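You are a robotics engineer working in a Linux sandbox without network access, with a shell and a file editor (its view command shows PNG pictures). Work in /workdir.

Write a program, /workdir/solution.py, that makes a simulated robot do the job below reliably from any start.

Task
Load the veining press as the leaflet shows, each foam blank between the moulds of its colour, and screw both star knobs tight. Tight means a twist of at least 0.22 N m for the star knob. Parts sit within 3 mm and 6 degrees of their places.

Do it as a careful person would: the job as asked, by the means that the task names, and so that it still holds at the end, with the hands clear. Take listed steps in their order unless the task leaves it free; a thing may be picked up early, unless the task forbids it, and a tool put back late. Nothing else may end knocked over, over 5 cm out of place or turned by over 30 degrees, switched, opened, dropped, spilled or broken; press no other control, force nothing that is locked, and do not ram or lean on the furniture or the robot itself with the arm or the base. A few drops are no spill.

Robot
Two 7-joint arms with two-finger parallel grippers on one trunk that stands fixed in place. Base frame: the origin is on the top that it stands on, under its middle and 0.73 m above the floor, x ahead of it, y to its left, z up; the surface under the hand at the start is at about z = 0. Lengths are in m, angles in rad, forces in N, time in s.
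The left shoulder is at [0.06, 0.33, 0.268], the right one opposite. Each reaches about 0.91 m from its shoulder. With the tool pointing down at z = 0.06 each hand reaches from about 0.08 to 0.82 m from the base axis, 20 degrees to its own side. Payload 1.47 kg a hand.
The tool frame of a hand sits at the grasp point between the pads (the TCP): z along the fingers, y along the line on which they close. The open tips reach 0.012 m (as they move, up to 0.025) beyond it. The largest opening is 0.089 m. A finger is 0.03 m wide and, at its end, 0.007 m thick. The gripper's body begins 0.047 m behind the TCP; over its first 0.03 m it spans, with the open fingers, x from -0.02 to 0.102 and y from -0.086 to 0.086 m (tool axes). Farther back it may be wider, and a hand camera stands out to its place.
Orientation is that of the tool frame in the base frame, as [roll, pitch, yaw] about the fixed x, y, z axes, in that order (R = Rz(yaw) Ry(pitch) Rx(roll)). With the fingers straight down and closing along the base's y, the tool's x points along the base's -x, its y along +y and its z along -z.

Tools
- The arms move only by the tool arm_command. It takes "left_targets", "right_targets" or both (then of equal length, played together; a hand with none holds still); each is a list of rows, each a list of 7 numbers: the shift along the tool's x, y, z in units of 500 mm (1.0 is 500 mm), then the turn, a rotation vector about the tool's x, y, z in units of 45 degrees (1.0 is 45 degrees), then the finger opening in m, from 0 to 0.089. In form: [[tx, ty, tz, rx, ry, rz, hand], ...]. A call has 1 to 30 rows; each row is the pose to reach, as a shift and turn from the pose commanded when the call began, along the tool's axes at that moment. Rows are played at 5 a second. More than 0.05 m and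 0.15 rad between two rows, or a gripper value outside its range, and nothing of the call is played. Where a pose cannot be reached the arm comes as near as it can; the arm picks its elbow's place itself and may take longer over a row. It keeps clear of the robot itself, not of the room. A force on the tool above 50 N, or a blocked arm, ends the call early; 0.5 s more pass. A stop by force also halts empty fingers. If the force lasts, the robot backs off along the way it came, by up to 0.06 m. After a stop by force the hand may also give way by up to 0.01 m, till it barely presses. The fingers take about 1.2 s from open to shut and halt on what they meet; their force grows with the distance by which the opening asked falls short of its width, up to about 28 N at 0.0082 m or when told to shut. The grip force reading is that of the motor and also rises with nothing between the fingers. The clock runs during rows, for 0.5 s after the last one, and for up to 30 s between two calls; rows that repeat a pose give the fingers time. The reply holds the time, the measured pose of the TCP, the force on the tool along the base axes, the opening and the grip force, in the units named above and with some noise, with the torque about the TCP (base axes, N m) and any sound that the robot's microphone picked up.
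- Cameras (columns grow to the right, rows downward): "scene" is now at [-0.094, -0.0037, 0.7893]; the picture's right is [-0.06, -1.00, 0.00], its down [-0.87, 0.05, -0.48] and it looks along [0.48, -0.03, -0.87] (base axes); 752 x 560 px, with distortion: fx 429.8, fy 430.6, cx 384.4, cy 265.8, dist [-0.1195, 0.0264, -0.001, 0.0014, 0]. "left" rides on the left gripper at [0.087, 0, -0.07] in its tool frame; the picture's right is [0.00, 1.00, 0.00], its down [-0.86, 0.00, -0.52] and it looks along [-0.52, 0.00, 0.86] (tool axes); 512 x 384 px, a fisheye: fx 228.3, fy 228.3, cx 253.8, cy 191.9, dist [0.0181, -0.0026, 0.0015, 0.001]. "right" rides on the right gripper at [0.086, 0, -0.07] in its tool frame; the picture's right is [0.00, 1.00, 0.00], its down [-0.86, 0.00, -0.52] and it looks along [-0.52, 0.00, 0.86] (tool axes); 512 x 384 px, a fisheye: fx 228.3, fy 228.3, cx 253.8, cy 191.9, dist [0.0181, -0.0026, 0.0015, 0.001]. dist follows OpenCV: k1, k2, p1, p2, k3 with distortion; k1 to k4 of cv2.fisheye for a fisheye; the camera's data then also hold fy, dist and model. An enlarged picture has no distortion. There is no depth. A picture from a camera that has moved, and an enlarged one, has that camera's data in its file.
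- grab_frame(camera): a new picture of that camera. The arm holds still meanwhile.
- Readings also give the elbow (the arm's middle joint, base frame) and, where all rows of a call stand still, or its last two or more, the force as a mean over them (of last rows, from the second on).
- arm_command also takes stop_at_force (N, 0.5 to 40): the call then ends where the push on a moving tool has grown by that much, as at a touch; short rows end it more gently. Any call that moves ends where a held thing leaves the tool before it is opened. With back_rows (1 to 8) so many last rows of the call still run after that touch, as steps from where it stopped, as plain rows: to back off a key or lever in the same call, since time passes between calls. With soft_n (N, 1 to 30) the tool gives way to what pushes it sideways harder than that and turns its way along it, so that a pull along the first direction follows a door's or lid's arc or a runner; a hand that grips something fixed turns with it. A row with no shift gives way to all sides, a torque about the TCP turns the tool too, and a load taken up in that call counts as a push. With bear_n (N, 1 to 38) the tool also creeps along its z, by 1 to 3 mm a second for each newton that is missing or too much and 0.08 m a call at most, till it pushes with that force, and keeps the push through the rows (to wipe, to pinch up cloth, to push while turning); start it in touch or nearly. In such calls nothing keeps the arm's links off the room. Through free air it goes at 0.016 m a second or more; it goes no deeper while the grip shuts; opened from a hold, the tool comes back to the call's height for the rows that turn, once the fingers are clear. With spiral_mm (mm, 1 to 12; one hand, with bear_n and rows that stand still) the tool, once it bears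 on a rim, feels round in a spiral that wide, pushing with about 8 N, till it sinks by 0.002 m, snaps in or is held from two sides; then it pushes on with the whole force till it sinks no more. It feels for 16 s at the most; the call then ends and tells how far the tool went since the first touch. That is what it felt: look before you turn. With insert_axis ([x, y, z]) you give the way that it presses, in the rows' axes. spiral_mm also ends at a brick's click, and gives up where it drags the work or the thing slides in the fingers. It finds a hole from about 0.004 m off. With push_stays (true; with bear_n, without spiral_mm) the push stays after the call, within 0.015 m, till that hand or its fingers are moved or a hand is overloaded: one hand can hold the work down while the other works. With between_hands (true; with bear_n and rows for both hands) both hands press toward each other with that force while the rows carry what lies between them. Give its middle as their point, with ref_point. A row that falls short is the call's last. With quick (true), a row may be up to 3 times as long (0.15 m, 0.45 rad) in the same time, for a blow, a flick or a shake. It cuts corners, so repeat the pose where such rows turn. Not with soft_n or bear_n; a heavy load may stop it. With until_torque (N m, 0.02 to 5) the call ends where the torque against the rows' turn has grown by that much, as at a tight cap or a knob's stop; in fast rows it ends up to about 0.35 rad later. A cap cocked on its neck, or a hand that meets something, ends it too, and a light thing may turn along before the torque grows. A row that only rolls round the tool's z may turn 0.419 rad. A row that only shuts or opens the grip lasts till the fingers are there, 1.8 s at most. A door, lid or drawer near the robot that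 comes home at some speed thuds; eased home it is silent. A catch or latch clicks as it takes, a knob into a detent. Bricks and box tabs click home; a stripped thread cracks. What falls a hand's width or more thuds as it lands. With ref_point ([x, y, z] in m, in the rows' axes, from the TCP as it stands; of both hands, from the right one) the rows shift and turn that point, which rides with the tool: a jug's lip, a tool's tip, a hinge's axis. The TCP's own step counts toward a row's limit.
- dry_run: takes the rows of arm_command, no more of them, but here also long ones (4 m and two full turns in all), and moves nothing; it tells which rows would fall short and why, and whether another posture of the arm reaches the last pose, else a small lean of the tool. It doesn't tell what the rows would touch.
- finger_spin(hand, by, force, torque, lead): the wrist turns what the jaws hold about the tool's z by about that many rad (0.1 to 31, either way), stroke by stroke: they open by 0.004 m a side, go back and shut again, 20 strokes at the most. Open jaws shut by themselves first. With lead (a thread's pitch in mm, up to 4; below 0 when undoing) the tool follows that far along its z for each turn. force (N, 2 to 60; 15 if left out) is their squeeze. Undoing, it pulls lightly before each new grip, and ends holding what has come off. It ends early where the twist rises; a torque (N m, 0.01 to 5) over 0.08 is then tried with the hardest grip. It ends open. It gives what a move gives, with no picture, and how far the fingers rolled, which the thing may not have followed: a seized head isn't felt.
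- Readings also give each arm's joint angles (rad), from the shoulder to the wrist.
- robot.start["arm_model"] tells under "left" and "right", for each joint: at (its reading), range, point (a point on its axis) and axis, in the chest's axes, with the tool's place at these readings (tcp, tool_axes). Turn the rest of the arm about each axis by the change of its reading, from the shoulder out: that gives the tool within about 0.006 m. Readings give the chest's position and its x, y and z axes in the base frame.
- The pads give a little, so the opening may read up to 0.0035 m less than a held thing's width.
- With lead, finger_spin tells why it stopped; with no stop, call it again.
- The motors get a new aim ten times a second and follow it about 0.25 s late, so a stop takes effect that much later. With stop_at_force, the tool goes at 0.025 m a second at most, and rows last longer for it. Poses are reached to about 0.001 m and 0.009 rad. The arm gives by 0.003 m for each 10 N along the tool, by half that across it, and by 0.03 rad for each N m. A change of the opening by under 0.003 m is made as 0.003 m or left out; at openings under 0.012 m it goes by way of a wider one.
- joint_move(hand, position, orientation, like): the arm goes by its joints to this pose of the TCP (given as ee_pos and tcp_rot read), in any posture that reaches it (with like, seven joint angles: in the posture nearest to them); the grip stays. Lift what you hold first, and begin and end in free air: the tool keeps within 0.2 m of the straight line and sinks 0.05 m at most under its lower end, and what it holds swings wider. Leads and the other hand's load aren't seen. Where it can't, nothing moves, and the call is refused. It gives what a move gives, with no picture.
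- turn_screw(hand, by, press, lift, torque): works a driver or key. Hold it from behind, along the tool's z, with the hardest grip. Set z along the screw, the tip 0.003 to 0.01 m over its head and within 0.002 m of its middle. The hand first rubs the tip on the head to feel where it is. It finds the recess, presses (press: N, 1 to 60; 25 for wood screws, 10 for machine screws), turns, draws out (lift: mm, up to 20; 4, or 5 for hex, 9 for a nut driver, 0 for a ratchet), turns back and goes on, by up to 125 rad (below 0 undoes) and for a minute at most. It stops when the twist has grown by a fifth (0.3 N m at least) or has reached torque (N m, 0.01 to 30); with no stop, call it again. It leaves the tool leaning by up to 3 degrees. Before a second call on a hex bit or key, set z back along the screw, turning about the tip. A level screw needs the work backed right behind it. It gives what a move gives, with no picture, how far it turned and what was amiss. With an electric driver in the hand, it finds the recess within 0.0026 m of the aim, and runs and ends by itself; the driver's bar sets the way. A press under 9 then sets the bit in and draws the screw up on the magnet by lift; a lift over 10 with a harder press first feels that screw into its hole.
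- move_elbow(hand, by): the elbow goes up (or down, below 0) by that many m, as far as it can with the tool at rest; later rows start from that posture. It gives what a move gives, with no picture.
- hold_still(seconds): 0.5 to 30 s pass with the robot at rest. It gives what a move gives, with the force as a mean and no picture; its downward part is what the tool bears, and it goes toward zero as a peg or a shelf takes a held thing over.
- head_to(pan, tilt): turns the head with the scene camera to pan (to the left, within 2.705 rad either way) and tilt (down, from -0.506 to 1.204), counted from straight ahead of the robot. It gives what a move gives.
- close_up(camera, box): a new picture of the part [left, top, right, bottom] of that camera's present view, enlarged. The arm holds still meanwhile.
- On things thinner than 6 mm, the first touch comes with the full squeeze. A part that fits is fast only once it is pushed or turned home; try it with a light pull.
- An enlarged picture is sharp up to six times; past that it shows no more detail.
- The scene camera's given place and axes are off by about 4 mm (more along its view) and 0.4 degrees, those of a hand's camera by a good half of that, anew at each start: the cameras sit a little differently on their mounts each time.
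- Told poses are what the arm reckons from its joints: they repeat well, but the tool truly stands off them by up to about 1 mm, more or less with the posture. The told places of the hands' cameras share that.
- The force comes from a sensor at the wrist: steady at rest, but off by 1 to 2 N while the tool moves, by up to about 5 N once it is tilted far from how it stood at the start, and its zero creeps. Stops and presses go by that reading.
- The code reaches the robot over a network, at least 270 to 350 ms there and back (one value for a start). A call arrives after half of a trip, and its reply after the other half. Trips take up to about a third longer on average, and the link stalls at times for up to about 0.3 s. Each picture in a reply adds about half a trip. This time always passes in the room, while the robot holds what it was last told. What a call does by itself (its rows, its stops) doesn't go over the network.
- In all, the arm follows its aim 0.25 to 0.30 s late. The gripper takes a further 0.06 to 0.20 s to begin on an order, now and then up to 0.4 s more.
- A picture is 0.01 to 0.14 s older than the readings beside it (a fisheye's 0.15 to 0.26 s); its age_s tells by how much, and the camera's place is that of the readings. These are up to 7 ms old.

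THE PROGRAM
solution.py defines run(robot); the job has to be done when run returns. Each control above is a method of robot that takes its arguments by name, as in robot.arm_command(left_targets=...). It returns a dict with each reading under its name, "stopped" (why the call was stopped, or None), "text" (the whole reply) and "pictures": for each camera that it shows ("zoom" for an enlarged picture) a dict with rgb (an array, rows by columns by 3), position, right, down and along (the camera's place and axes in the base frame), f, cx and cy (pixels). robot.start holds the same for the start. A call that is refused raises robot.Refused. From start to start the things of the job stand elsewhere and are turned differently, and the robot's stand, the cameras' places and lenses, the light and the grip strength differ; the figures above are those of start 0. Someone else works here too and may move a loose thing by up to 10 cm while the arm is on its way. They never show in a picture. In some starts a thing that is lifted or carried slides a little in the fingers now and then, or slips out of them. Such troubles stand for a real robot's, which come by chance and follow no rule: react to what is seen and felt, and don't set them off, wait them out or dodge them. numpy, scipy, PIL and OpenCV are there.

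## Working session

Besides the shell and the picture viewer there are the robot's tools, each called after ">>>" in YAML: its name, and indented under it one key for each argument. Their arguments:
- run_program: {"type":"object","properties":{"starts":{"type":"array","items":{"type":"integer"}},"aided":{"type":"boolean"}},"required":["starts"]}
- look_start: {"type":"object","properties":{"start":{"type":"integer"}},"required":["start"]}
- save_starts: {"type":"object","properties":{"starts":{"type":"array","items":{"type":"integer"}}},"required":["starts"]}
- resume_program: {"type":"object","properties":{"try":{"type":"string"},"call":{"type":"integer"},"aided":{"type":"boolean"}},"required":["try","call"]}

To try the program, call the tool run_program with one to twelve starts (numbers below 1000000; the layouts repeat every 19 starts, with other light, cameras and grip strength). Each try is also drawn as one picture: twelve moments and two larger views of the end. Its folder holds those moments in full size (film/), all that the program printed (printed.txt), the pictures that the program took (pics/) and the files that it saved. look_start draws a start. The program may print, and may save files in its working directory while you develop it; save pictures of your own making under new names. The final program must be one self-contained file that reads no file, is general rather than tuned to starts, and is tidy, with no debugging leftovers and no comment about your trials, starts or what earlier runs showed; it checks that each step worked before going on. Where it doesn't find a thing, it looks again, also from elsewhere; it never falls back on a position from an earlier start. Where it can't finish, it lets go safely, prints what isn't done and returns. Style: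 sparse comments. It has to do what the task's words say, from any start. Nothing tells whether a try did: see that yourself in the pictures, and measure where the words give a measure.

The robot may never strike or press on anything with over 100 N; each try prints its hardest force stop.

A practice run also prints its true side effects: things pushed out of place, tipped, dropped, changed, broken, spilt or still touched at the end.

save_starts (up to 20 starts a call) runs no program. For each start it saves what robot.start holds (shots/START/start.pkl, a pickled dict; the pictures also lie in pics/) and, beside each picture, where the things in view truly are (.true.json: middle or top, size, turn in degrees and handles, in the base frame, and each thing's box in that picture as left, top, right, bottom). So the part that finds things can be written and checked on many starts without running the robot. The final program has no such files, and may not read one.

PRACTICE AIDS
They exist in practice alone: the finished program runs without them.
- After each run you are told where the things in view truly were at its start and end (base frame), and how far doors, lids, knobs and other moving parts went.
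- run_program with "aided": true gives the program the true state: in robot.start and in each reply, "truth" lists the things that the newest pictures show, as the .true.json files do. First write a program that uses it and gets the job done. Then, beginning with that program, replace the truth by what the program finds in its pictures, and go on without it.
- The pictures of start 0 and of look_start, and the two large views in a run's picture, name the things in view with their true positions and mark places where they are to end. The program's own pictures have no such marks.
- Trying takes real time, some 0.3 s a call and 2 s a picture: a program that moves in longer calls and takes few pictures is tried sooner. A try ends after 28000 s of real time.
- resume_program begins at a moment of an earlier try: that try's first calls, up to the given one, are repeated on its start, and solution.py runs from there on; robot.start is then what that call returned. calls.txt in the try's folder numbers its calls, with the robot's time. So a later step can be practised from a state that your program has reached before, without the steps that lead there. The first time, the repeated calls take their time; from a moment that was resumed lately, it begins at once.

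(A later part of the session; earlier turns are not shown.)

```bash
cd /workdir && wc -l src/*.py devlog.py && cat src/a_shapes.py
```

```text
  268 src/a_shapes.py
  303 src/b_vision.py
  244 src/c_arm.py
  287 src/d_rig.py
  305 src/e_task.py
   60 devlog.py
 1467 total
"""Loads the veining press as its leaflet shows and screws both star knobs tight.

Parts are found and measured by fitting their edges to enlarged pictures. Lengths
are in m, except in the drawings of the parts, which are in mm.
"""
import itertools
import math

import cv2
import numpy as np
from numpy.lib.stride_tricks import sliding_window_view
from scipy.optimize import least_squares
from scipy.spatial import ConvexHull
from scipy.spatial.transform import Rotation

MM = 0.001
UP = np.array([0.0, 0.0, 1.0])


# ---------------------------------------------------------------- geometry

def turn(axis, angle):
    angle = np.asarray(angle, float)
    R = np.zeros(angle.shape + (3, 3))
    i, j = (axis + 1) % 3, (axis + 2) % 3
    R[..., axis, axis] = 1
    R[..., i, i] = R[..., j, j] = np.cos(angle)
    R[..., j, i] = np.sin(angle)
    R[..., i, j] = -np.sin(angle)
    return R


def pose(p=(0, 0, 0), R=None):
    T = np.eye(4)
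    T[:3, 3] = p
    if R is not None:
        T[:3, :3] = R
    return T


def inverse(T):
    return pose(-T[:3, :3].T @ T[:3, 3], T[:3, :3].T)


def carry(T, points):
    return np.asarray(points) @ T[:3, :3].T + T[:3, 3]


def shifted(T, by):
    return pose(T[:3, 3] + by, T[:3, :3])


def spin(vector):
    return Rotation.from_rotvec(vector).as_matrix()


def spin_of(R):
    return Rotation.from_matrix(R).as_rotvec()


def wrap(angle, period=2 * math.pi):
    return (angle + period / 2) % period - period / 2


def yaw_of(T):
    return math.atan2(T[1, 0], T[0, 0])


def norm(v):
    return np.linalg.norm(v, axis=-1)


def rectangle(a, b, x=0.0, y=0.0):
    return np.array([(a, b), (-a, b), (-a, -b), (a, -b)], float) + (x, y)


def circle(r, x=0.0, y=0.0, n=36):
    a = np.arange(n) * 2 * math.pi / n
    return np.stack([x + r * np.cos(a), y + r * np.sin(a)], 1)


def rounded(a, b, r):
    arc = circle(r, n=16)[:5]
    corners = rectangle(a - r, b - r)
    return np.concatenate([c + arc @ turn(2, k * math.pi / 2)[:2, :2].T for k, c in enumerate(corners)])


def outline(half_length, half_widths):
    side = np.stack([np.linspace(half_length, -half_length, len(half_widths)), half_widths], 1)
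    return np.concatenate([side, side[::-1] * (1, -1)])


def lift(polygon, z):
    return np.column_stack([polygon, np.full(len(polygon), float(z))])


class Solid:
    """A convex body, given by its corners."""

    def __init__(self, corners, planes=None):
        self.corners = np.asarray(corners, float)
        if planes is None:
            planes = np.unique(ConvexHull(self.corners).equations.round(7), axis=0)
        self.planes = planes

    def at(self, T):
        return Solid(carry(T, self.corners), self.planes @ inverse(T))

    def hides(self, eye, points):
        near = self.planes[:, :3] @ eye + self.planes[:, 3] + 0.3 * MM
        far = points @ self.planes[:, :3].T + self.planes[:, 3] + 0.3 * MM
        t = near / np.where(near == far, 1e-12, near - far)
        enter = np.where((near > 0) & (far <= 0), t, 0).max(1)
        leave = np.where((near <= 0) & (far > 0), t, 1).min(1)
        return (enter < leave) & ~((near > 0) & (far > 0)).any(1)


# ---------------------------------------------------------------- the parts

# log(red / green), log(blue / green)
COLOURS = {
    'board': (0.07, 0.03), 'white': (0.03, -0.07), 'wood': (0.24, -0.37), 'brass': (0.25, -0.8),
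    'blue': (-0.48, 0.47), 'leaf mould': (-0.38, -0.29), 'petal mould': (0.44, 0.12),
    'leaf print': (-0.37, -0.68), 'petal print': (0.85, 0.3),
    'leaf blank': (-0.37, -0.78), 'petal blank': (0.52, 0.16),
}
PRINTS = {'leaf': outline(23, [0.2, 5.2, 9.5, 12.8, 15.05, 15.05, 11.5, 3.05]),
          'petal': outline(23, [7, 14.6, 17.1, 16.55, 14.25, 11, 7.25, 3.05])}
BLANKS = {'leaf': outline(22.4, [0.3, 5, 9.15, 12.3, 14.48, 14.48, 11.08, 2.84]),
          'petal': outline(22.4, [6.86, 14.2, 16.5, 16, 13.7, 10.6, 6.9, 2.8])}
CAVITIES = {'leaf': outline(23.9, [0.8, 5.9, 10.4, 13.8, 16, 15.9, 12.2, 3.4]),
            'petal': outline(23.9, [7.3, 15.3, 18, 17.5, 15.2, 11.9, 7.9, 3.5])}
POCKETS = {'leaf': 37, 'petal': -37}
STUDS = (95, -95)


class Shape:
    """A part's edges, solids and colours, with the origin under its middle."""

    def __init__(self, name, count=1, period=2 * math.pi, grain=0.7, step=2.5, flip=False):
        self.name, self.count, self.period, self.flip = name, count, period, flip
        self.grain, self.step = grain * MM, step
        self.rows, self.solids, self.paints = [], [], []

    def edge(self, a, b, face, other, crease):
        """An edge between two faces; crease is its weight where both are in view."""
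        n = max(1, round(norm(b - a) / self.step))
        for k in range(n):
            self.rows.append([*(a + (b - a) * (k + 0.5) / n) * MM, *(b - a) / norm(b - a), *face, *other, crease])

    def rim(self, polygon, z, up, side, crease):
        points = lift(polygon, z)
        for a, b in zip(points, np.roll(points, -1, 0)):
            if norm(b - a) > 0.65:
                out = np.cross(b - a, UP) / norm(b - a)
                self.edge(a, b, up * UP, side * out if side else up * UP, crease)
        return self

    def solid(self, polygon, low, high):
        self.solids.append(Solid(np.concatenate([lift(polygon, low), lift(polygon, high)]) * MM))
        return self

    def sides(self, polygon, low, high):
        along = np.roll(polygon, -1, 0) - polygon
        out = lift(along[:, ::-1] * (1, -1) / norm(along)[:, None], 0)
        for k, p in enumerate(polygon):
            self.edge(np.append(p, low), np.append(p, high), out[k - 1], out[k], 0)
        return self

    def prism(self, polygon, low, high, crease=0.4):
        self.rim(polygon, high, 1, 1, crease).rim(polygon, low, -1, 1, crease)
        return self.sides(polygon, low, high).solid(polygon, low, high)

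    def hole(self, polygon, z, up=1):
        return self.rim(polygon, z, up, -1, 1)

    def paint(self, colour, polygon, z):
        self.paints.append((colour, lift(polygon, z) * MM))
        return self

    def done(self):
        rows = np.array(self.rows)
        self.points, self.tangents, self.faces, self.others = np.split(rows[:, :12], 4, 1)
        self.creases = rows[:, 12]
        self.corners = np.concatenate([s.corners for s in self.solids])
        self.size = np.append(np.ptp(self.corners[:, :2], axis=0), self.corners[:, 2].max())
        self.middle = UP * self.size[2] / 2
        self.radius = norm(self.corners - self.middle).max()
        return self


def draw_parts():
    block = rectangle(29, 24)
    margin = np.concatenate([rectangle(25, 20), rectangle(15, 21), rectangle(26.5, 13)])
    base = Shape('base', grain=1.5, step=3).prism(rectangle(42.45, 117.5), 0.65, 9.1, 0)
    base.paint('white', np.concatenate([rectangle(x, y) for x in (20, 35) for y in (72, 90, 110)]), 10)
    parts = [base]
    for kind, y in POCKETS.items():
        inside = np.concatenate([PRINTS[kind] * s for s in (0.35, 0.55, 0.75)])
        base.rim(PRINTS[kind] + (0, y), 10, 1, 0, 1.5).paint(kind + ' print', inside + (0, y), 10)
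        base.rim(rectangle(29.68, 24.68, y=y), 14.85, 1, -1, 0.3).rim(rectangle(32.75, 27.75, y=y), 14.85, 1, 1, 0)
        for s in (1, -1):
            base.solid(rectangle(1.5, 27.7, s * 31.2, y), 10, 15).solid(rectangle(32.7, 1.5, 0, y + s * 26.2), 10, 15)
        lower = Shape(f'lower {kind} mould').prism(block, 0.65, 18).hole(CAVITIES[kind], 18)
        lower.paint(kind + ' mould', margin, 18).paint(kind + ' mould', inside, 18)
        upper = Shape(f'upper {kind} mould').prism(block, 6.3, 18.3, 0).solid(PRINTS[kind], 0, 7)
        upper.rim(PRINTS[kind], 19, 1, 0, 1.5).paint(kind + ' mould', margin, 19).paint(kind + ' print', inside, 19)
        blank = Shape(f'{kind} blank', flip=True).prism(BLANKS[kind], 0, 2, 0.2).paint(kind + ' blank', inside, 2)
        parts += [lower, upper, blank]
    for y in STUDS:
        base.sides(circle(4, y=y), 12, 75).solid(circle(4, y=y, n=12), 10, 77).rim(circle(3, y=y, n=16), 77.1, 1, 0, 1)

    sleeve = Shape('sleeve', 2, 0, 0.6, flip=True).prism(circle(9), 0, 32).paint('white', circle(7), 32)
    sleeve.hole(circle(4.55), 32).hole(circle(4.55), 0, -1)
    washer = Shape('washer', 2, 0, 0.6, flip=True).prism(circle(12), 0, 5, 0.2).paint('brass', circle(8.5), 5)
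    washer.hole(circle(4.3), 5).hole(circle(4.3), 0, -1)
    bar = Shape('bar', 1, math.pi, 1.4, 4, flip=True).prism(rounded(26, 115, 4), 0, 12, 0.2)
    bar.paint('wood', np.concatenate([rectangle(15, y) for y in range(10, 111, 20)]), 12)
    for y in STUDS:
        bar.hole(circle(4.8, y=y, n=24), 12).hole(circle(4.8, y=y, n=24), 0, -1)
    star = circle(1, n=72) * (17.25 - 2.75 * np.cos(np.arange(72) * math.pi / 6))[:, None]
    knob = Shape('knob', 2, math.pi / 3).rim(star, 20, 1, 1, 0.4).rim(star, 8, -1, 1, 0.4).sides(star, 8, 20)
    knob.hole(circle(4.3), 20).hole(circle(4.3), 0, -1).prism(circle(9), 0, 8).solid(circle(14.5, n=12), 8, 20)
    for k in range(3):
        knob.solid(star[np.add.outer([6 + 12 * k, 42 + 12 * k], range(-3, 4)).ravel() % 72], 8, 20)
    knob.paint('blue', circle(10), 20)
    board = Shape('board', 1, math.pi, 4, 15).prism(rectangle(160, 400), 0, 6, 0)
    board.paint('board', np.concatenate([rectangle(x, y) for x in (40, 140) for y in range(140, 400, 30)]), 6)
    return {s.name: s.done() for s in parts + [sleeve, washer, bar, knob, board]}


def draw_holders():
    """The stands, pegs and rests that are fixed on the board."""
    holders = Shape('holders')
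    for x in (-85, 15):
        holders.prism(rectangle(17, 8.5, x, 190), 6, 16).prism(circle(8, x, -255, 8), 6, 14)
        holders.prism(circle(3.5, x, -255, 8), 14, 19).prism(circle(4, x, -190, 8), 6, 18)
    for y in (70, -70):
        holders.prism(rectangle(30, 6, 105, y), 6, 16)
    return holders.done()


SHAPES, HOLDERS = draw_parts(), draw_holders()


class Thing:
    def __init__(self, shape, T):
        self.shape, self.T = shape, T

    @property
    def middle(self):
        return carry(self.T, self.shape.middle)

    def solids(self):
        return [s.at(self.T) for s in self.shape.solids]

    def shadows(self):
        """The solids with all the room under them: what a hand coming from above has to miss."""
        return [Solid(np.concatenate([s.corners, s.corners - 0.2 * UP])) for s in self.solids()]


def clearance(points, solids, most=0.02):
    low, high = points.min(0) - most, points.max(0) + most
    for solid in solids:
        if (solid.corners.max(0) > low).all() and (solid.corners.min(0) < high).all():
            most = min(most, (points @ solid.planes[:, :3].T + solid.planes[:, 3]).max(1).min())
    return most
```

```bash
cd /workdir && cat src/b_vision.py
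```

```text
# ---------------------------------------------------------------- pictures

class Shot:
    """An enlarged picture, with its camera and the solids that stand in its view."""

    def __init__(self, picture, correction=None, cast=(0, 0), blockers=()):
        self.rgb = np.asarray(picture['rgb'], np.float32)
        self.size = np.array(self.rgb.shape[1::-1])
        u, _, v = np.linalg.svd(np.array([picture[k] for k in ('right', 'down', 'along')], float).T)
        self.told = pose(picture['position'], u @ v)
        self.camera = self.told if correction is None else correction @ self.told
        self.f, self.centre = picture['f'], np.array([picture['cx'], picture['cy']])
        self.cast, self.blockers = np.array(cast), list(blockers)
        self.blurs = {}

    @property
    def eye(self):
        return self.camera[:3, 3]

    def project(self, points):
        local = (points - self.eye) @ self.camera[:3, :3]
        return self.f * local[..., :2] / np.maximum(local[..., 2:], 1e-3) + self.centre

    def pixel(self, point):
        return max((point - self.eye) @ self.camera[:3, 2], 0.01) / self.f

    def ground(self, uv, z):
        uv = np.asarray(uv, float)
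        ray = np.concatenate([(uv - self.centre) / self.f, np.ones(uv.shape[:-1] + (1,))], -1) @ self.camera[:3, :3].T
        return self.eye + ray * (z - self.eye[2]) / np.minimum(ray[..., 2:], -1e-3)

    def inside(self, uv, border=3):
        return ((uv > border) & (uv < self.size - 1 - border)).all(-1)

    def blurred(self, level):
        if level not in self.blurs:
            image = cv2.GaussianBlur(self.rgb, (0, 0), 0.8 * level)
            self.blurs[level] = image, float(np.median(norm(image[::4, level:] - image[::4, :-level])))
        return self.blurs[level]

    def chroma(self, rgb):
        light = np.log(rgb + 2)
        return light[..., [0, 2]] - light[..., 1:2] - self.cast

    def clear(self, points, solids):
        seen = self.inside(self.project(points))
        for solid in solids:
            if seen.any():
                seen[seen] = ~solid.hides(self.eye, points[seen])
        return seen


def facing(shot, shape, T, about=None):
    """The edge points that face the camera (all, or about so many), their directions and weights."""
    eye = carry(inverse(T), shot.eye)
    view = eye - shape.points
    first, second = (view * shape.faces).sum(1) > 0, (view * shape.others).sum(1) > 0
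    weight = np.where(first & second, shape.creases, first ^ second)
    keep = np.flatnonzero(weight > 0)
    if about:
        keep = keep[::max(1, len(keep) // about)]
    else:
        for solid in shape.solids:
            keep = keep[~solid.hides(eye, shape.points[keep])]
    return shape.points[keep], shape.tangents[keep], weight[keep]


def directions(shot, points, tangents):
    uv = shot.project(points)
    along = shot.project(points + tangents * 1e-4) - uv
    return uv, along / (norm(along)[:, None] + 1e-12)


class Trace:
    """The picture's edges within reach of a shape's edges."""

    def __init__(self, shot, shape, T, reach, others=()):
        self.shot = shot
        self.pixel = shot.pixel(carry(T, shape.middle))
        points, tangents, weight = facing(shot, shape, T)
        seen = shot.clear(carry(T, points), shot.blockers + list(others))
        self.share = weight[seen].sum() / max(weight.sum(), 1e-9)
        self.points, self.weight = points[seen], weight[seen]
        if not seen.any():
            return
        self.uv, along = directions(shot, carry(T, self.points), tangents[seen] @ T[:3, :3].T)
        self.normals = along[:, ::-1] * (1, -1)
        self.reach = max(reach / self.pixel, 2.5)
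        level = int(np.clip(self.reach / 6, 1, 4))
        image, noise = shot.blurred(level)
        n = math.ceil(2 * self.reach / level) + 2
        steps = np.arange(-n, n + 1) * level / 2
        profile = 0
        for side in np.linspace(-1, 1, 5) * np.clip(0.6 * MM / self.pixel, 1.5, 5):
            at = (self.uv + side * along)[:, None] + self.normals[:, None] * steps[:, None]
            profile = profile + cv2.remap(image, at.astype(np.float32), None, cv2.INTER_LINEAR,
                                          borderMode=cv2.BORDER_REPLICATE) / 5
        slope = norm(profile[:, 2:] - profile[:, :-2])
        a, b, c = slope[:, :-2], slope[:, 1:-1], slope[:, 2:]
        floor = 0.8 + 1.3 * noise
        self.offsets = steps[2:-2] + level / 4 * (a - c) / np.minimum(a - 2 * b + c, -1e-6)
        padded = np.pad(slope, ((0, 0), (5, 5)))
        sharp = b > 1.35 * np.minimum(padded[:, :-12], padded[:, 12:])
        self.strength = ((b > a) & (b >= c) & (b > floor) & sharp) * b / (b + 3 * floor)
        self.strength *= (b / (b.max(1, keepdims=True) + 1e-9)) ** 0.3

    def match(self, T, spread):
        """Each point's distance (pixels) from the edge that suits it best, and that edge's strength."""
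        moved = ((self.shot.project(carry(T, self.points)) - self.uv) * self.normals).sum(1)
        gaps = self.offsets - moved[:, None]
        best = np.arange(len(gaps)), np.argmax(self.strength * np.exp(-0.5 * (gaps / spread) ** 2), 1)
        return gaps[best], self.strength[best]


def refine(shots, shape, T, slack, reach=3 * MM, others=(), axes=np.eye(3)):
    """Fits a pose to the edges; slack is how far it may stray along and about the axes.

    Returns the pose, the share of the edges in view that were found, and the share in view.
    """
    start, centre = T, carry(T, shape.middle)
    prior = np.diag(1 / np.asarray(slack, float) ** 2)
    x = np.zeros(6)

    def placed(x):
        R = spin(axes @ x[3:])
        return pose(centre + axes @ x[:3] + R @ (start[:3, 3] - centre), R @ start[:3, :3])

    for stage in (reach, reach / 2, min(reach / 4, 0.7 * MM)):
        traces = [Trace(shot, shape, T, stage, others) for shot in shots]
        share = max(t.share for t in traces)
        traces = [t for t in traces if len(t.points) >= 8]
        if not traces:
            return T, 0.0, share
        for shrink in (0.6, 0.45, 0.35, 0.25):
            H, g = prior.copy(), -prior @ x
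            for t in traces:
                spread = t.reach * shrink
                gaps, strength = t.match(T, spread)
                points = carry(T, t.points)
                uv = t.shot.project(points)
                pull = np.stack([((t.shot.project(points + d * 1e-5) - uv) * t.normals).sum(1) / 1e-5
                                 for d in np.eye(3)], 1)
                J = np.hstack([pull @ axes, np.cross(points - carry(T, shape.middle), pull) @ axes])
                w = t.weight * strength / (1 + (gaps / spread) ** 2) ** 2 / (0.5 + (0.25 * MM / t.pixel) ** 2 + spread ** 2)
                H += J.T @ (J * w[:, None])
                g += J.T @ (gaps * w)
            x = x + np.linalg.solve(H, g)
            T = placed(x)
    found = total = 0
    for t in traces:
        tolerance = max(1.0, 0.45 * MM / t.pixel)
        gaps, strength = t.match(T, tolerance)
        found += t.weight @ ((abs(gaps) < tolerance) & (strength > 0))
        total += t.weight.sum()
    return T, found / total, share


def colour_errors(shot, shape, T, others=()):
    """How the chroma of each of the shape's patches in view differs from the drawing's."""
    errors = []
    for colour, points in shape.paints:
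        if T[2, 2] < 0.5:
            points = (points - shape.middle) * (0.8, 0.8, 0.4) + shape.middle
            colour = shape.paints[0][0]
        points = carry(T, points)
        points = points[shot.clear(points, shot.blockers + list(others))]
        if len(points) >= 4:
            uv = shot.project(points).round().astype(int)
            errors.append(np.median(shot.chroma(shot.blurred(1)[0][uv[:, 1], uv[:, 0]]), 0) - COLOURS[colour])
    return np.array(errors).reshape(-1, 2)


def search(shot, shape, poses, span):
    """Slides each pose level by up to span; returns the best few, by how the edges' directions agree."""
    centre = carry(poses[0], shape.middle)
    pixel = shot.pixel(centre)
    scale = max(shape.grain / pixel, 1.0)
    slide = math.ceil(span / pixel / scale)
    half = math.ceil(1.4 * shape.radius / pixel / scale)
    origin = shot.project(centre)
    grid = np.arange(-half - slide, half + slide + 1) * scale
    at = (origin + np.stack(np.meshgrid(grid, grid), -1)).astype(np.float32)
    image, noise = shot.blurred(max(1, round(scale)))
    crop = cv2.remap(image, at, None, cv2.INTER_LINEAR, borderMode=cv2.BORDER_REPLICATE)
    gx, gy = (cv2.Sobel(crop, -1, *d) / 8 for d in ((1, 0), (0, 1)))
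    xx, yy, xy = (gx * gx).sum(2), (gy * gy).sum(2), (gx * gy).sum(2)
    field = np.dstack([xx - yy, 2 * xy]) / (xx + yy + (2.5 + 2 * noise) ** 2)[..., None]
    field = cv2.GaussianBlur(field * shot.inside(at)[..., None], (0, 0), 0.9)
    windows = sliding_window_view(field, (2 * slide + 1,) * 2, (0, 1))
    results = []
    for T in poses:
        points, tangents, weight = facing(shot, shape, T, 70)
        uv, along = directions(shot, carry(T, points), tangents @ T[:3, :3].T)
        u, v = np.clip(((uv - origin) / scale).round().astype(int) + half, 0, 2 * half).T
        wanted = np.stack([along[:, 1] ** 2 - along[:, 0] ** 2, -2 * along[:, 0] * along[:, 1]], 1)
        wanted *= weight[:, None] / weight.sum()
        score = np.tensordot(wanted.astype(np.float32), windows[v, u], 2)
        j, i = np.unravel_index(score.argmax(), score.shape)
        middle = carry(T, shape.middle)
        found = shot.ground(shot.project(middle) + (np.array([i, j]) - slide) * scale, middle[2])
        results.append((float(score[j, i]), shifted(T, found - middle)))
    results.sort(key=lambda r: -r[0])
    best = []
    for score, T in results:
        if score > 0.75 * results[0][0] and all(norm(spin_of(T[:3, :3] @ B[:3, :3].T)) > 0.3 for _, B in best):
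            best.append((score, T))
    return best[:3]


def likeness(shot, shape, points):
    """How well the picture's colour at these places suits the shape."""
    uv = shot.project(points)
    inside = shot.inside(uv)
    rgb = cv2.remap(shot.blurred(1)[0], uv.astype(np.float32), None, cv2.INTER_LINEAR)
    first = shape.paints[0][0]
    width = 0.09 if first in ('white', 'board') else 0.17
    like = np.max([np.exp(-0.5 * (norm(shot.chroma(rgb) - COLOURS[c]) / width) ** 2) for c, _ in shape.paints], 0)
    if first in ('white', 'board') and inside.any():
        light = rgb.mean(2)
        dark, bright = np.percentile(light[inside], (10, 99))
        like *= (light > dark + 0.3 * (bright - dark)) == (first == 'white')
    return like * inside


def search_span(shape):
    return max(0.016, 0.22 * shape.size[1])


def lying(shape, middle, R):
    """The pose of a shape with its middle at that place."""
    return pose(middle - R @ shape.middle, R)


def rest_poses(shot, shape, seed, floor):
    rests = [(np.eye(3), shape.period)]
    if shape.name == 'sleeve':
        rests.append((turn(1, math.pi / 2), math.pi))
    for R, period in rests:
        middle = shot.ground(shot.project(seed), floor + np.ptp(shape.corners @ R[2]) / 2)
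        n = max(1, math.ceil(period * shape.radius / (4.5 * shape.grain)))
        yield [lying(shape, middle, turn(2, period * (k / n - 0.5)) @ R) for k in range(n)]


def judge(shot, shape, T, others=()):
    """Refines a guess; returns its merit (0 where it is not this shape) and its pose."""
    near = norm(T[:3, 3] - shot.eye) < 0.45
    tilt = 0.15 if near or shape.name == 'bar' else 0.03
    slack = [0.01, 0.01, 0.008 if near else 0.002, tilt, tilt, 0.2]
    T, found, share = refine([shot], shape, T, slack, max(3 * MM, 4 * shape.grain), others)
    if shape.name == 'bar':
        T, found, share = refine([shot], shape, T, slack, 4 * shape.grain, others)
    errors = colour_errors(shot, shape, T, others)
    if share < 0.55 or found < 0.72 or not len(errors):
        return 0.0, T
    if norm(errors[0]) > 0.26 or norm(errors - errors[0]).max() > 0.3:
        return 0.0, T
    return found * (0.8 + 0.2 * share), T


def track(shot, thing, span=0.014, others=()):
    """Finds a thing again near its last place; returns the merit and the pose."""
    shape, best = thing.shape, judge(shot, thing.shape, thing.T, others)
    if best[0] < 0.9:
        turns = np.arange(-3, 4) * 4 * shape.grain / shape.radius
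        poses = [lying(shape, thing.middle, turn(2, a) @ thing.T[:3, :3]) for a in turns]
        for _, T in search(shot, shape, poses, span)[:2]:
            best = max(best, judge(shot, shape, T, others), key=lambda r: r[0])
    return best


def detect(shot, shape, zone, taken, floor=0.009):
    """All that look like this shape in the zone, beside the things taken, as (merit, thing)."""
    low, high = zone
    cell, level = 3 * shape.grain, floor + min(shape.size[2] / 2, 0.016 if shape.radius < 0.1 else 0.006)
    xs, ys = np.arange(low[0], high[0], cell), np.arange(low[1], high[1], cell)
    points = np.stack(np.broadcast_arrays(xs[:, None], ys[None], level), -1)
    like = likeness(shot, shape, points)

    def cover(image, thing):
        for solid in thing.solids():
            corners = shot.ground(shot.project(solid.corners), level)[:, :2]
            cv2.fillConvexPoly(image, cv2.convexHull(((corners - low) / cell)[:, ::-1].round().astype(np.int32)), 0)

    for thing in taken:
        cover(like, thing)
    untried, found = np.ones_like(like), []
    for _ in range(30):
        heat = cv2.GaussianBlur(like, (0, 0), max(shape.size[:2]) / 4 / cell, borderType=cv2.BORDER_CONSTANT) * untried
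        i, j = np.unravel_index(heat.argmax(), heat.shape)
        if heat[i, j] < 0.25 * min(shape.size[:2]) / max(shape.size[:2]):
            break
        cv2.circle(untried, (int(j), int(i)), round(search_span(shape) / cell), 0, -1)
        results = [judge(shot, shape, T) + (score,) for poses in rest_poses(shot, shape, points[i, j], floor)
                   for score, T in search(shot, shape, poses, search_span(shape)) if score > 0.4]
        results = [(merit * min(1, 0.65 + 0.55 * score), Thing(shape, T)) for merit, T, score in results]
        merit, thing = max(results, key=lambda r: r[0], default=(0, None))
        if merit > 0.72:
            found.append((merit, thing))
            if merit > 0.85:
                cover(like, thing)
    return found
```

```bash
cd /workdir && cat src/c_arm.py
```

```text
# ---------------------------------------------------------------- the arms

SHOULDER = np.array([0.06, 0.33, 0.2679])
UPPER_ARM, FOREARM = np.array([0.0525, 0, 0.293]), np.array([-0.0775, 0, 0.3425])
WRIST, TOOL = np.array([-0.076, 0, 0.097]), 0.1498
HALF_TURN, DOWN = np.diag([-1.0, -1.0, 1.0]), np.diag([-1.0, 1.0, -1.0])
WIDEST = 0.089
HAND_BALLS = np.array([(0, 0, -0.2, 0.05), (0, 0, -0.12, 0.055), (0, 0.045, -0.065, 0.04), (0, -0.045, -0.065, 0.04),
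                       (0.087, 0, -0.08, 0.03), (-0.04, 0, -0.1, 0.03), (0, 0.035, 0, 0.028), (0, -0.035, 0, 0.028)])
BALL_RADII = np.append([0.062, 0.05, 0.05, 0.058, 0.058, 0.055, 0.05, 0.05, 0.05], HAND_BALLS[:, 3])


class Trouble(Exception):
    """A step did not work; it may on another attempt."""


def downward(p, yaw=0.0):
    """A tool pose with the fingers down; at yaw 0 the camera is on the robot's side."""
    return pose(p, turn(2, yaw) @ DOWN)


def tip_depth(opening):
    return math.sqrt(0.055 ** 2 - (opening / 2 - 0.009) ** 2) - 0.0299


def box_points(xs, ys, zs, step):
    axes = [np.linspace(a, b, math.ceil(abs(b - a) / step) + 1) for a, b in (xs, ys, zs)]
    return np.stack(np.meshgrid(*axes), -1).reshape(-1, 3)


FINGER = ((0, 7), (4, 7.5), (8, 8.5), (14, 11), (20, 13), (30, 17), (40, 21), (50, 27), (60, 34), (75, 48))
BODY = np.concatenate([box_points((-0.021, 0.021), (-0.05, 0.05), (-0.042, -0.042), 0.007),
                       box_points((-0.038, 0.038), (-0.055, 0.055), (-0.062, -0.062), 0.01),
                       box_points((0.03, 0.108), (-0.022, 0.022), (-0.06, -0.06), 0.008),
                       box_points((0.108, 0.108), (-0.022, 0.022), (-0.1, -0.06), 0.015),
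                       box_points((-0.062, -0.062), (-0.035, 0.035), (-0.12, -0.078), 0.012),
                       box_points((-0.06, 0.06), (-0.06, 0.06), (-0.2, -0.12), 0.04)])


def finger_points(opening, side, step=0.0055):
    return np.concatenate([box_points((-0.016, 0.016), side * (opening / 2 + np.array([0, thick * MM])),
                                      [tip_depth(opening) - up * MM] * 2, step) for up, thick in FINGER])


def hand_points(opening):
    return np.concatenate([finger_points(opening, 1), finger_points(opening, -1), BODY])


def hand_solids(opening):
    palm = Solid(box_points((-0.022, 0.022), (-0.06, 0.06), (-0.08, -0.041), 1))
    return [Solid(finger_points(opening - 0.002, side, 1)) for side in (1, -1)] + [palm]


def links(side, q):
    """The tool's place and axes and the balls that enclose the arm, for rows of joint angles."""
    shoulder = SHOULDER * (1, -side, 1)
    R2 = turn(2, side * q[:, 0]) @ turn(1, q[:, 1])
    R3 = R2 @ turn(2, side * q[:, 2])
    R4 = R3 @ turn(1, q[:, 3])
    R6 = R4 @ turn(2, side * q[:, 4]) @ turn(1, q[:, 5])
    R = R6 @ turn(2, side * q[:, 6]) @ HALF_TURN
    elbow = shoulder + R3 @ UPPER_ARM
    wrist = elbow + R4 @ FOREARM
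    tcp = wrist + R6 @ WRIST + R[..., 2] * TOOL
    housing = elbow - side * 0.075 * R4[..., 1]
    balls = [shoulder + side * 0.07 * R2[..., 1], 0.6 * shoulder + 0.4 * elbow, 0.3 * shoulder + 0.7 * elbow,
             elbow, housing, 0.7 * housing + 0.3 * wrist, 0.35 * housing + 0.65 * wrist,
             wrist + 0.04 * R6[..., 1], wrist - 0.04 * R6[..., 1]]
    return tcp, R, np.stack(balls + [tcp + R @ b for b in HAND_BALLS[:, :3]], 1)


def solutions(side, T):
    """The joint angles that reach a tool pose, in steps of the last joint."""
    q7 = np.linspace(-2.9, 2.9, 233)
    R6 = T[:3, :3] @ HALF_TURN @ turn(2, -side * q7)
    d = T[:3, 3] - T[:3, 2] * TOOL - R6 @ WRIST - SHOULDER * (1, -side, 1)
    a, b = norm(UPPER_ARM), norm(FOREARM)
    straight = math.atan2(UPPER_ARM[0], UPPER_ARM[2]) - math.atan2(FOREARM[0], FOREARM[2])
    rows = []
    with np.errstate(invalid='ignore'):
        q4 = straight + np.arccos((norm(d) ** 2 - a * a - b * b) / (2 * a * b))
        d4 = turn(1, -q4) @ UPPER_ARM + FOREARM
        d6 = np.einsum('nji,nj->ni', R6, d)
        for bend, lean in itertools.product((1, -1), repeat=2):
            q6 = wrap(bend * np.arccos(d4[:, 2] / np.hypot(d6[:, 0], d6[:, 2])) - np.arctan2(d6[:, 0], d6[:, 2]))
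            d5 = np.einsum('nij,nj->ni', turn(1, q6), d6)
            q5 = wrap(np.arctan2(0, d4[:, 0]) - np.arctan2(d5[:, 1], d5[:, 0]))
            R3 = R6 @ turn(1, -q6) @ turn(2, -q5) @ turn(1, -q4)
            rows.append(np.stack([side * np.arctan2(lean * R3[:, 1, 2], lean * R3[:, 0, 2]),
                                  lean * np.arccos(R3[:, 2, 2].clip(-1, 1)),
                                  side * np.arctan2(lean * R3[:, 2, 1], -lean * R3[:, 2, 0]), q4, side * q5, q6, q7], 1))
    q = np.concatenate(rows)
    q = q[np.isfinite(q).all(1)]
    return q[(q > (-2.6, -1.7, -2.0, 0.55, -2.8, -1.5, -3)).all(1) & (q < (2.6, 1.7, 2.0, 3.08, 2.8, 2.9, 3)).all(1)]


def strain(q):
    """How far postures are from an easy one, with the elbow up and no joint near its end."""
    over = np.maximum(abs(q) - (1.5, 1.0, 0, 2.85, 0, 2.3, 2.2), 0)
    return over ** 2 @ (3, 2, 0.7, 25, 0.2, 3, 4)


class Arm:
    def __init__(self, rig, name):
        self.rig, self.name, self.side = rig, name, 1 if name == 'right' else -1
        self.aim, self.opening = self.tool, min(self.width, WIDEST)
        self.correction = np.eye(4)
        self.held, self.held_width = None, 0.0
        picture = rig.robot.start['pictures'][name]
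        self.lens = picture
        self.mount = inverse(self.tool) @ Shot(picture).told

    def reading(self, key):
        return np.array(self.rig.state[f'{self.name}_{key}'], float)

    @property
    def tool(self):
        return pose(self.reading('ee_pos'), Rotation.from_euler('xyz', self.reading('tcp_rot')).as_matrix())

    @property
    def joints(self):
        return self.reading('joint angles')

    @property
    def width(self):
        return float(self.reading('gripper_width'))

    @property
    def other(self):
        return self.rig.arms['left' if self.name == 'right' else 'right']

    def room(self, q):
        """The least distance of each posture from the walls, the mast, the other arm and the arm's own foot."""
        balls = links(self.side, q)[2]
        low, high = self.rig.walls
        gaps = [np.minimum(balls - low, high - balls)[..., :2].min(2) - BALL_RADII,
                balls[:, :-2, 2] - BALL_RADII[:-2], norm(balls[..., :2]) - 0.06 - BALL_RADII]
        for side in (1, -1):
            foot = balls[:, 7:] - SHOULDER * (1, side, 1)
            foot[..., 2] = np.maximum(foot[..., 2], 0)
            gaps.append(norm(foot) - 0.06 - BALL_RADII[7:])
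        theirs = links(-self.side, self.other.joints[None])[2][0]
        gaps.append((norm(balls[:, :, None] - theirs) - BALL_RADII).min(2) - BALL_RADII)
        gaps.append((norm(balls[:, 9:, None] - balls[:, None, :3]) - BALL_RADII[:3]).min(2) - BALL_RADII[9:] + 0.015)
        return np.concatenate(gaps, 1).min(1)

    def posture(self, T, near=None):
        """The best joint angles for a tool pose and their cost; None where there are none."""
        q = solutions(self.side, T)
        if len(q):
            cost = strain(q) if near is None else 0.2 * strain(q) + 3 * norm(q - near) ** 2
            order = np.argsort(cost)[:160]
            q, room = q[order], self.room(q[order])
            cost = np.where(room > 0.012, cost[order] + 40 * np.maximum(0.035 - room, 0), np.inf)
            if np.isfinite(cost.min()):
                return q[cost.argmin()], cost.min()
        return None, np.inf

    def path_clear(self, start, end, solids):
        q = start + np.linspace(0, 1, max(6, math.ceil(abs(end - start).max() / 0.04)))[:, None] * (end - start)
        room = self.room(q)
        if room.min() < min(0.012, room[0] - 0.002):
            return False
        points = hand_points(self.opening)[::3]
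        if self.held:
            points = np.concatenate([points, carry(self.held.T, self.held.shape.points[::3])])
        gaps = [min(clearance(p, solids), p[:, 2].min() - 0.02)
                for p in (carry(pose(*link), points) for link in zip(*links(self.side, q)[:2]))]
        return min(gaps) > min(0.012, gaps[0] - 0.002, gaps[-1] - 0.002)

    def travel(self, T, near=None):
        """Goes by the joints to a pose in free air, over higher poses where the direct way is not clear."""
        goal = self.posture(T, near)[0]
        if goal is None:
            raise Trouble('a pose is out of reach')
        start, here, solids = self.joints, self.tool, self.rig.obstacles()
        home = downward((0.36, -self.side * 0.2, 0.26), self.side * math.pi / 2)
        rise, fall = shifted(here, 0.1 * UP), shifted(T, 0.1 * UP)
        for vias in ([], [(rise, start)], [(fall, goal)], [(rise, start), (fall, goal)], [(home, None)],
                     [(rise, start), (home, None), (fall, goal)]):
            route = [(V, self.posture(V, like)[0]) for V, like in vias] + [(T, goal)]
            postures = [start] + [q for _, q in route]
            if all(q is not None for q in postures) and all(
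                    self.path_clear(a, b, solids) for a, b in zip(postures, postures[1:])):
                break
        else:
            raise Trouble('there is no clear way')
        for V, q in route:
            stop = self.rig.call('joint_move', hand=self.name, position=V[:3, 3].tolist(), like=q.tolist(),
                                 orientation=Rotation.from_matrix(V[:3, :3]).as_euler('xyz').tolist())['stopped']
            self.aim = self.tool
            self.check_hold()
            if stop or norm(self.aim[:3, 3] - V[:3, 3]) > 0.006:
                raise Trouble(f'the {self.name} arm did not arrive: {stop}')

    def row(self, T, opening=None):
        step = inverse(self.aim) @ T
        return [*(step[:3, 3] / 0.5).tolist(), *(spin_of(step[:3, :3]) / (math.pi / 4)).tolist(),
                float(self.opening if opening is None else opening)]

    def play(self, rows, end, **options):
        """Plays rows that lead to the pose end; returns why they stopped, or None."""
        stop = self.rig.call('arm_command', **{self.name + '_targets': rows}, **options)['stopped']
        miss = inverse(end) @ self.tool
        reached = not stop and norm(miss[:3, 3]) < 2.2 * MM and norm(spin_of(miss[:3, :3])) < 0.02
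        self.aim = end if reached else self.tool
        return stop

    def move(self, T, guard=None, gently=0.0, step=0.02):
        """Moves straight to a pose, the last stretch gently; returns whether something stopped it."""
        shift, twist = T[:3, 3] - self.aim[:3, 3], spin_of(T[:3, :3] @ self.aim[:3, :3].T)
        slow = min(gently / max(norm(shift), 1e-6), 1.0)
        n = max(math.ceil(max(norm(shift) / step, norm(twist) / 0.12) * (1 - slow)), int(slow < 1))
        shares = [(1 - slow) * k / n for k in range(1, n + 1)]
        n = min(math.ceil(slow * norm(shift) / (1.3 * MM)), 30 - n)
        shares += [1 - slow + slow * k / n for k in range(1, n + 1)]
        rows = [self.row(pose(self.aim[:3, 3] + s * shift, spin(s * twist) @ self.aim[:3, :3])) for s in shares or [1]]
        stop = self.play(rows, T, **({'stop_at_force': guard} if guard else {}))
        self.check_hold()
        if not stop and norm(self.tool[:3, 3] - T[:3, 3]) > 0.005:
            raise Trouble(f'the {self.name} arm fell short')
        return bool(stop)

    def grip(self, opening):
        self.opening = float(np.clip(opening, 0, WIDEST))
        self.play([self.row(self.aim)], self.aim)

    def check_hold(self):
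        if self.held and (self.width < self.held_width - 0.004 or self.reading('finger_force') < 2):
            name, self.held = self.held.shape.name, None
            raise Trouble(f'the {name} slipped out')

    def look(self, point, radius):
        """An enlarged picture of the ball of that radius round a point."""
        tool = self.tool
        x, y, z = local = carry(inverse(tool @ self.correction @ self.mount), point)
        off_axis = max(math.hypot(x, y), 1e-9)
        uv = self.lens['f'] * math.atan2(off_axis, z) / off_axis * local[:2] + (self.lens['cx'], self.lens['cy'])
        half = max(self.lens['f'] * math.atan(radius / norm(local)), 30)
        picture = self.rig.close_up(self.name, self.lens, uv, np.array([half, half]))
        blockers = [s.at(tool) for s in hand_solids(self.width)]
        return Shot(picture, tool @ self.correction @ inverse(tool), self.rig.casts[self.name], blockers)
```

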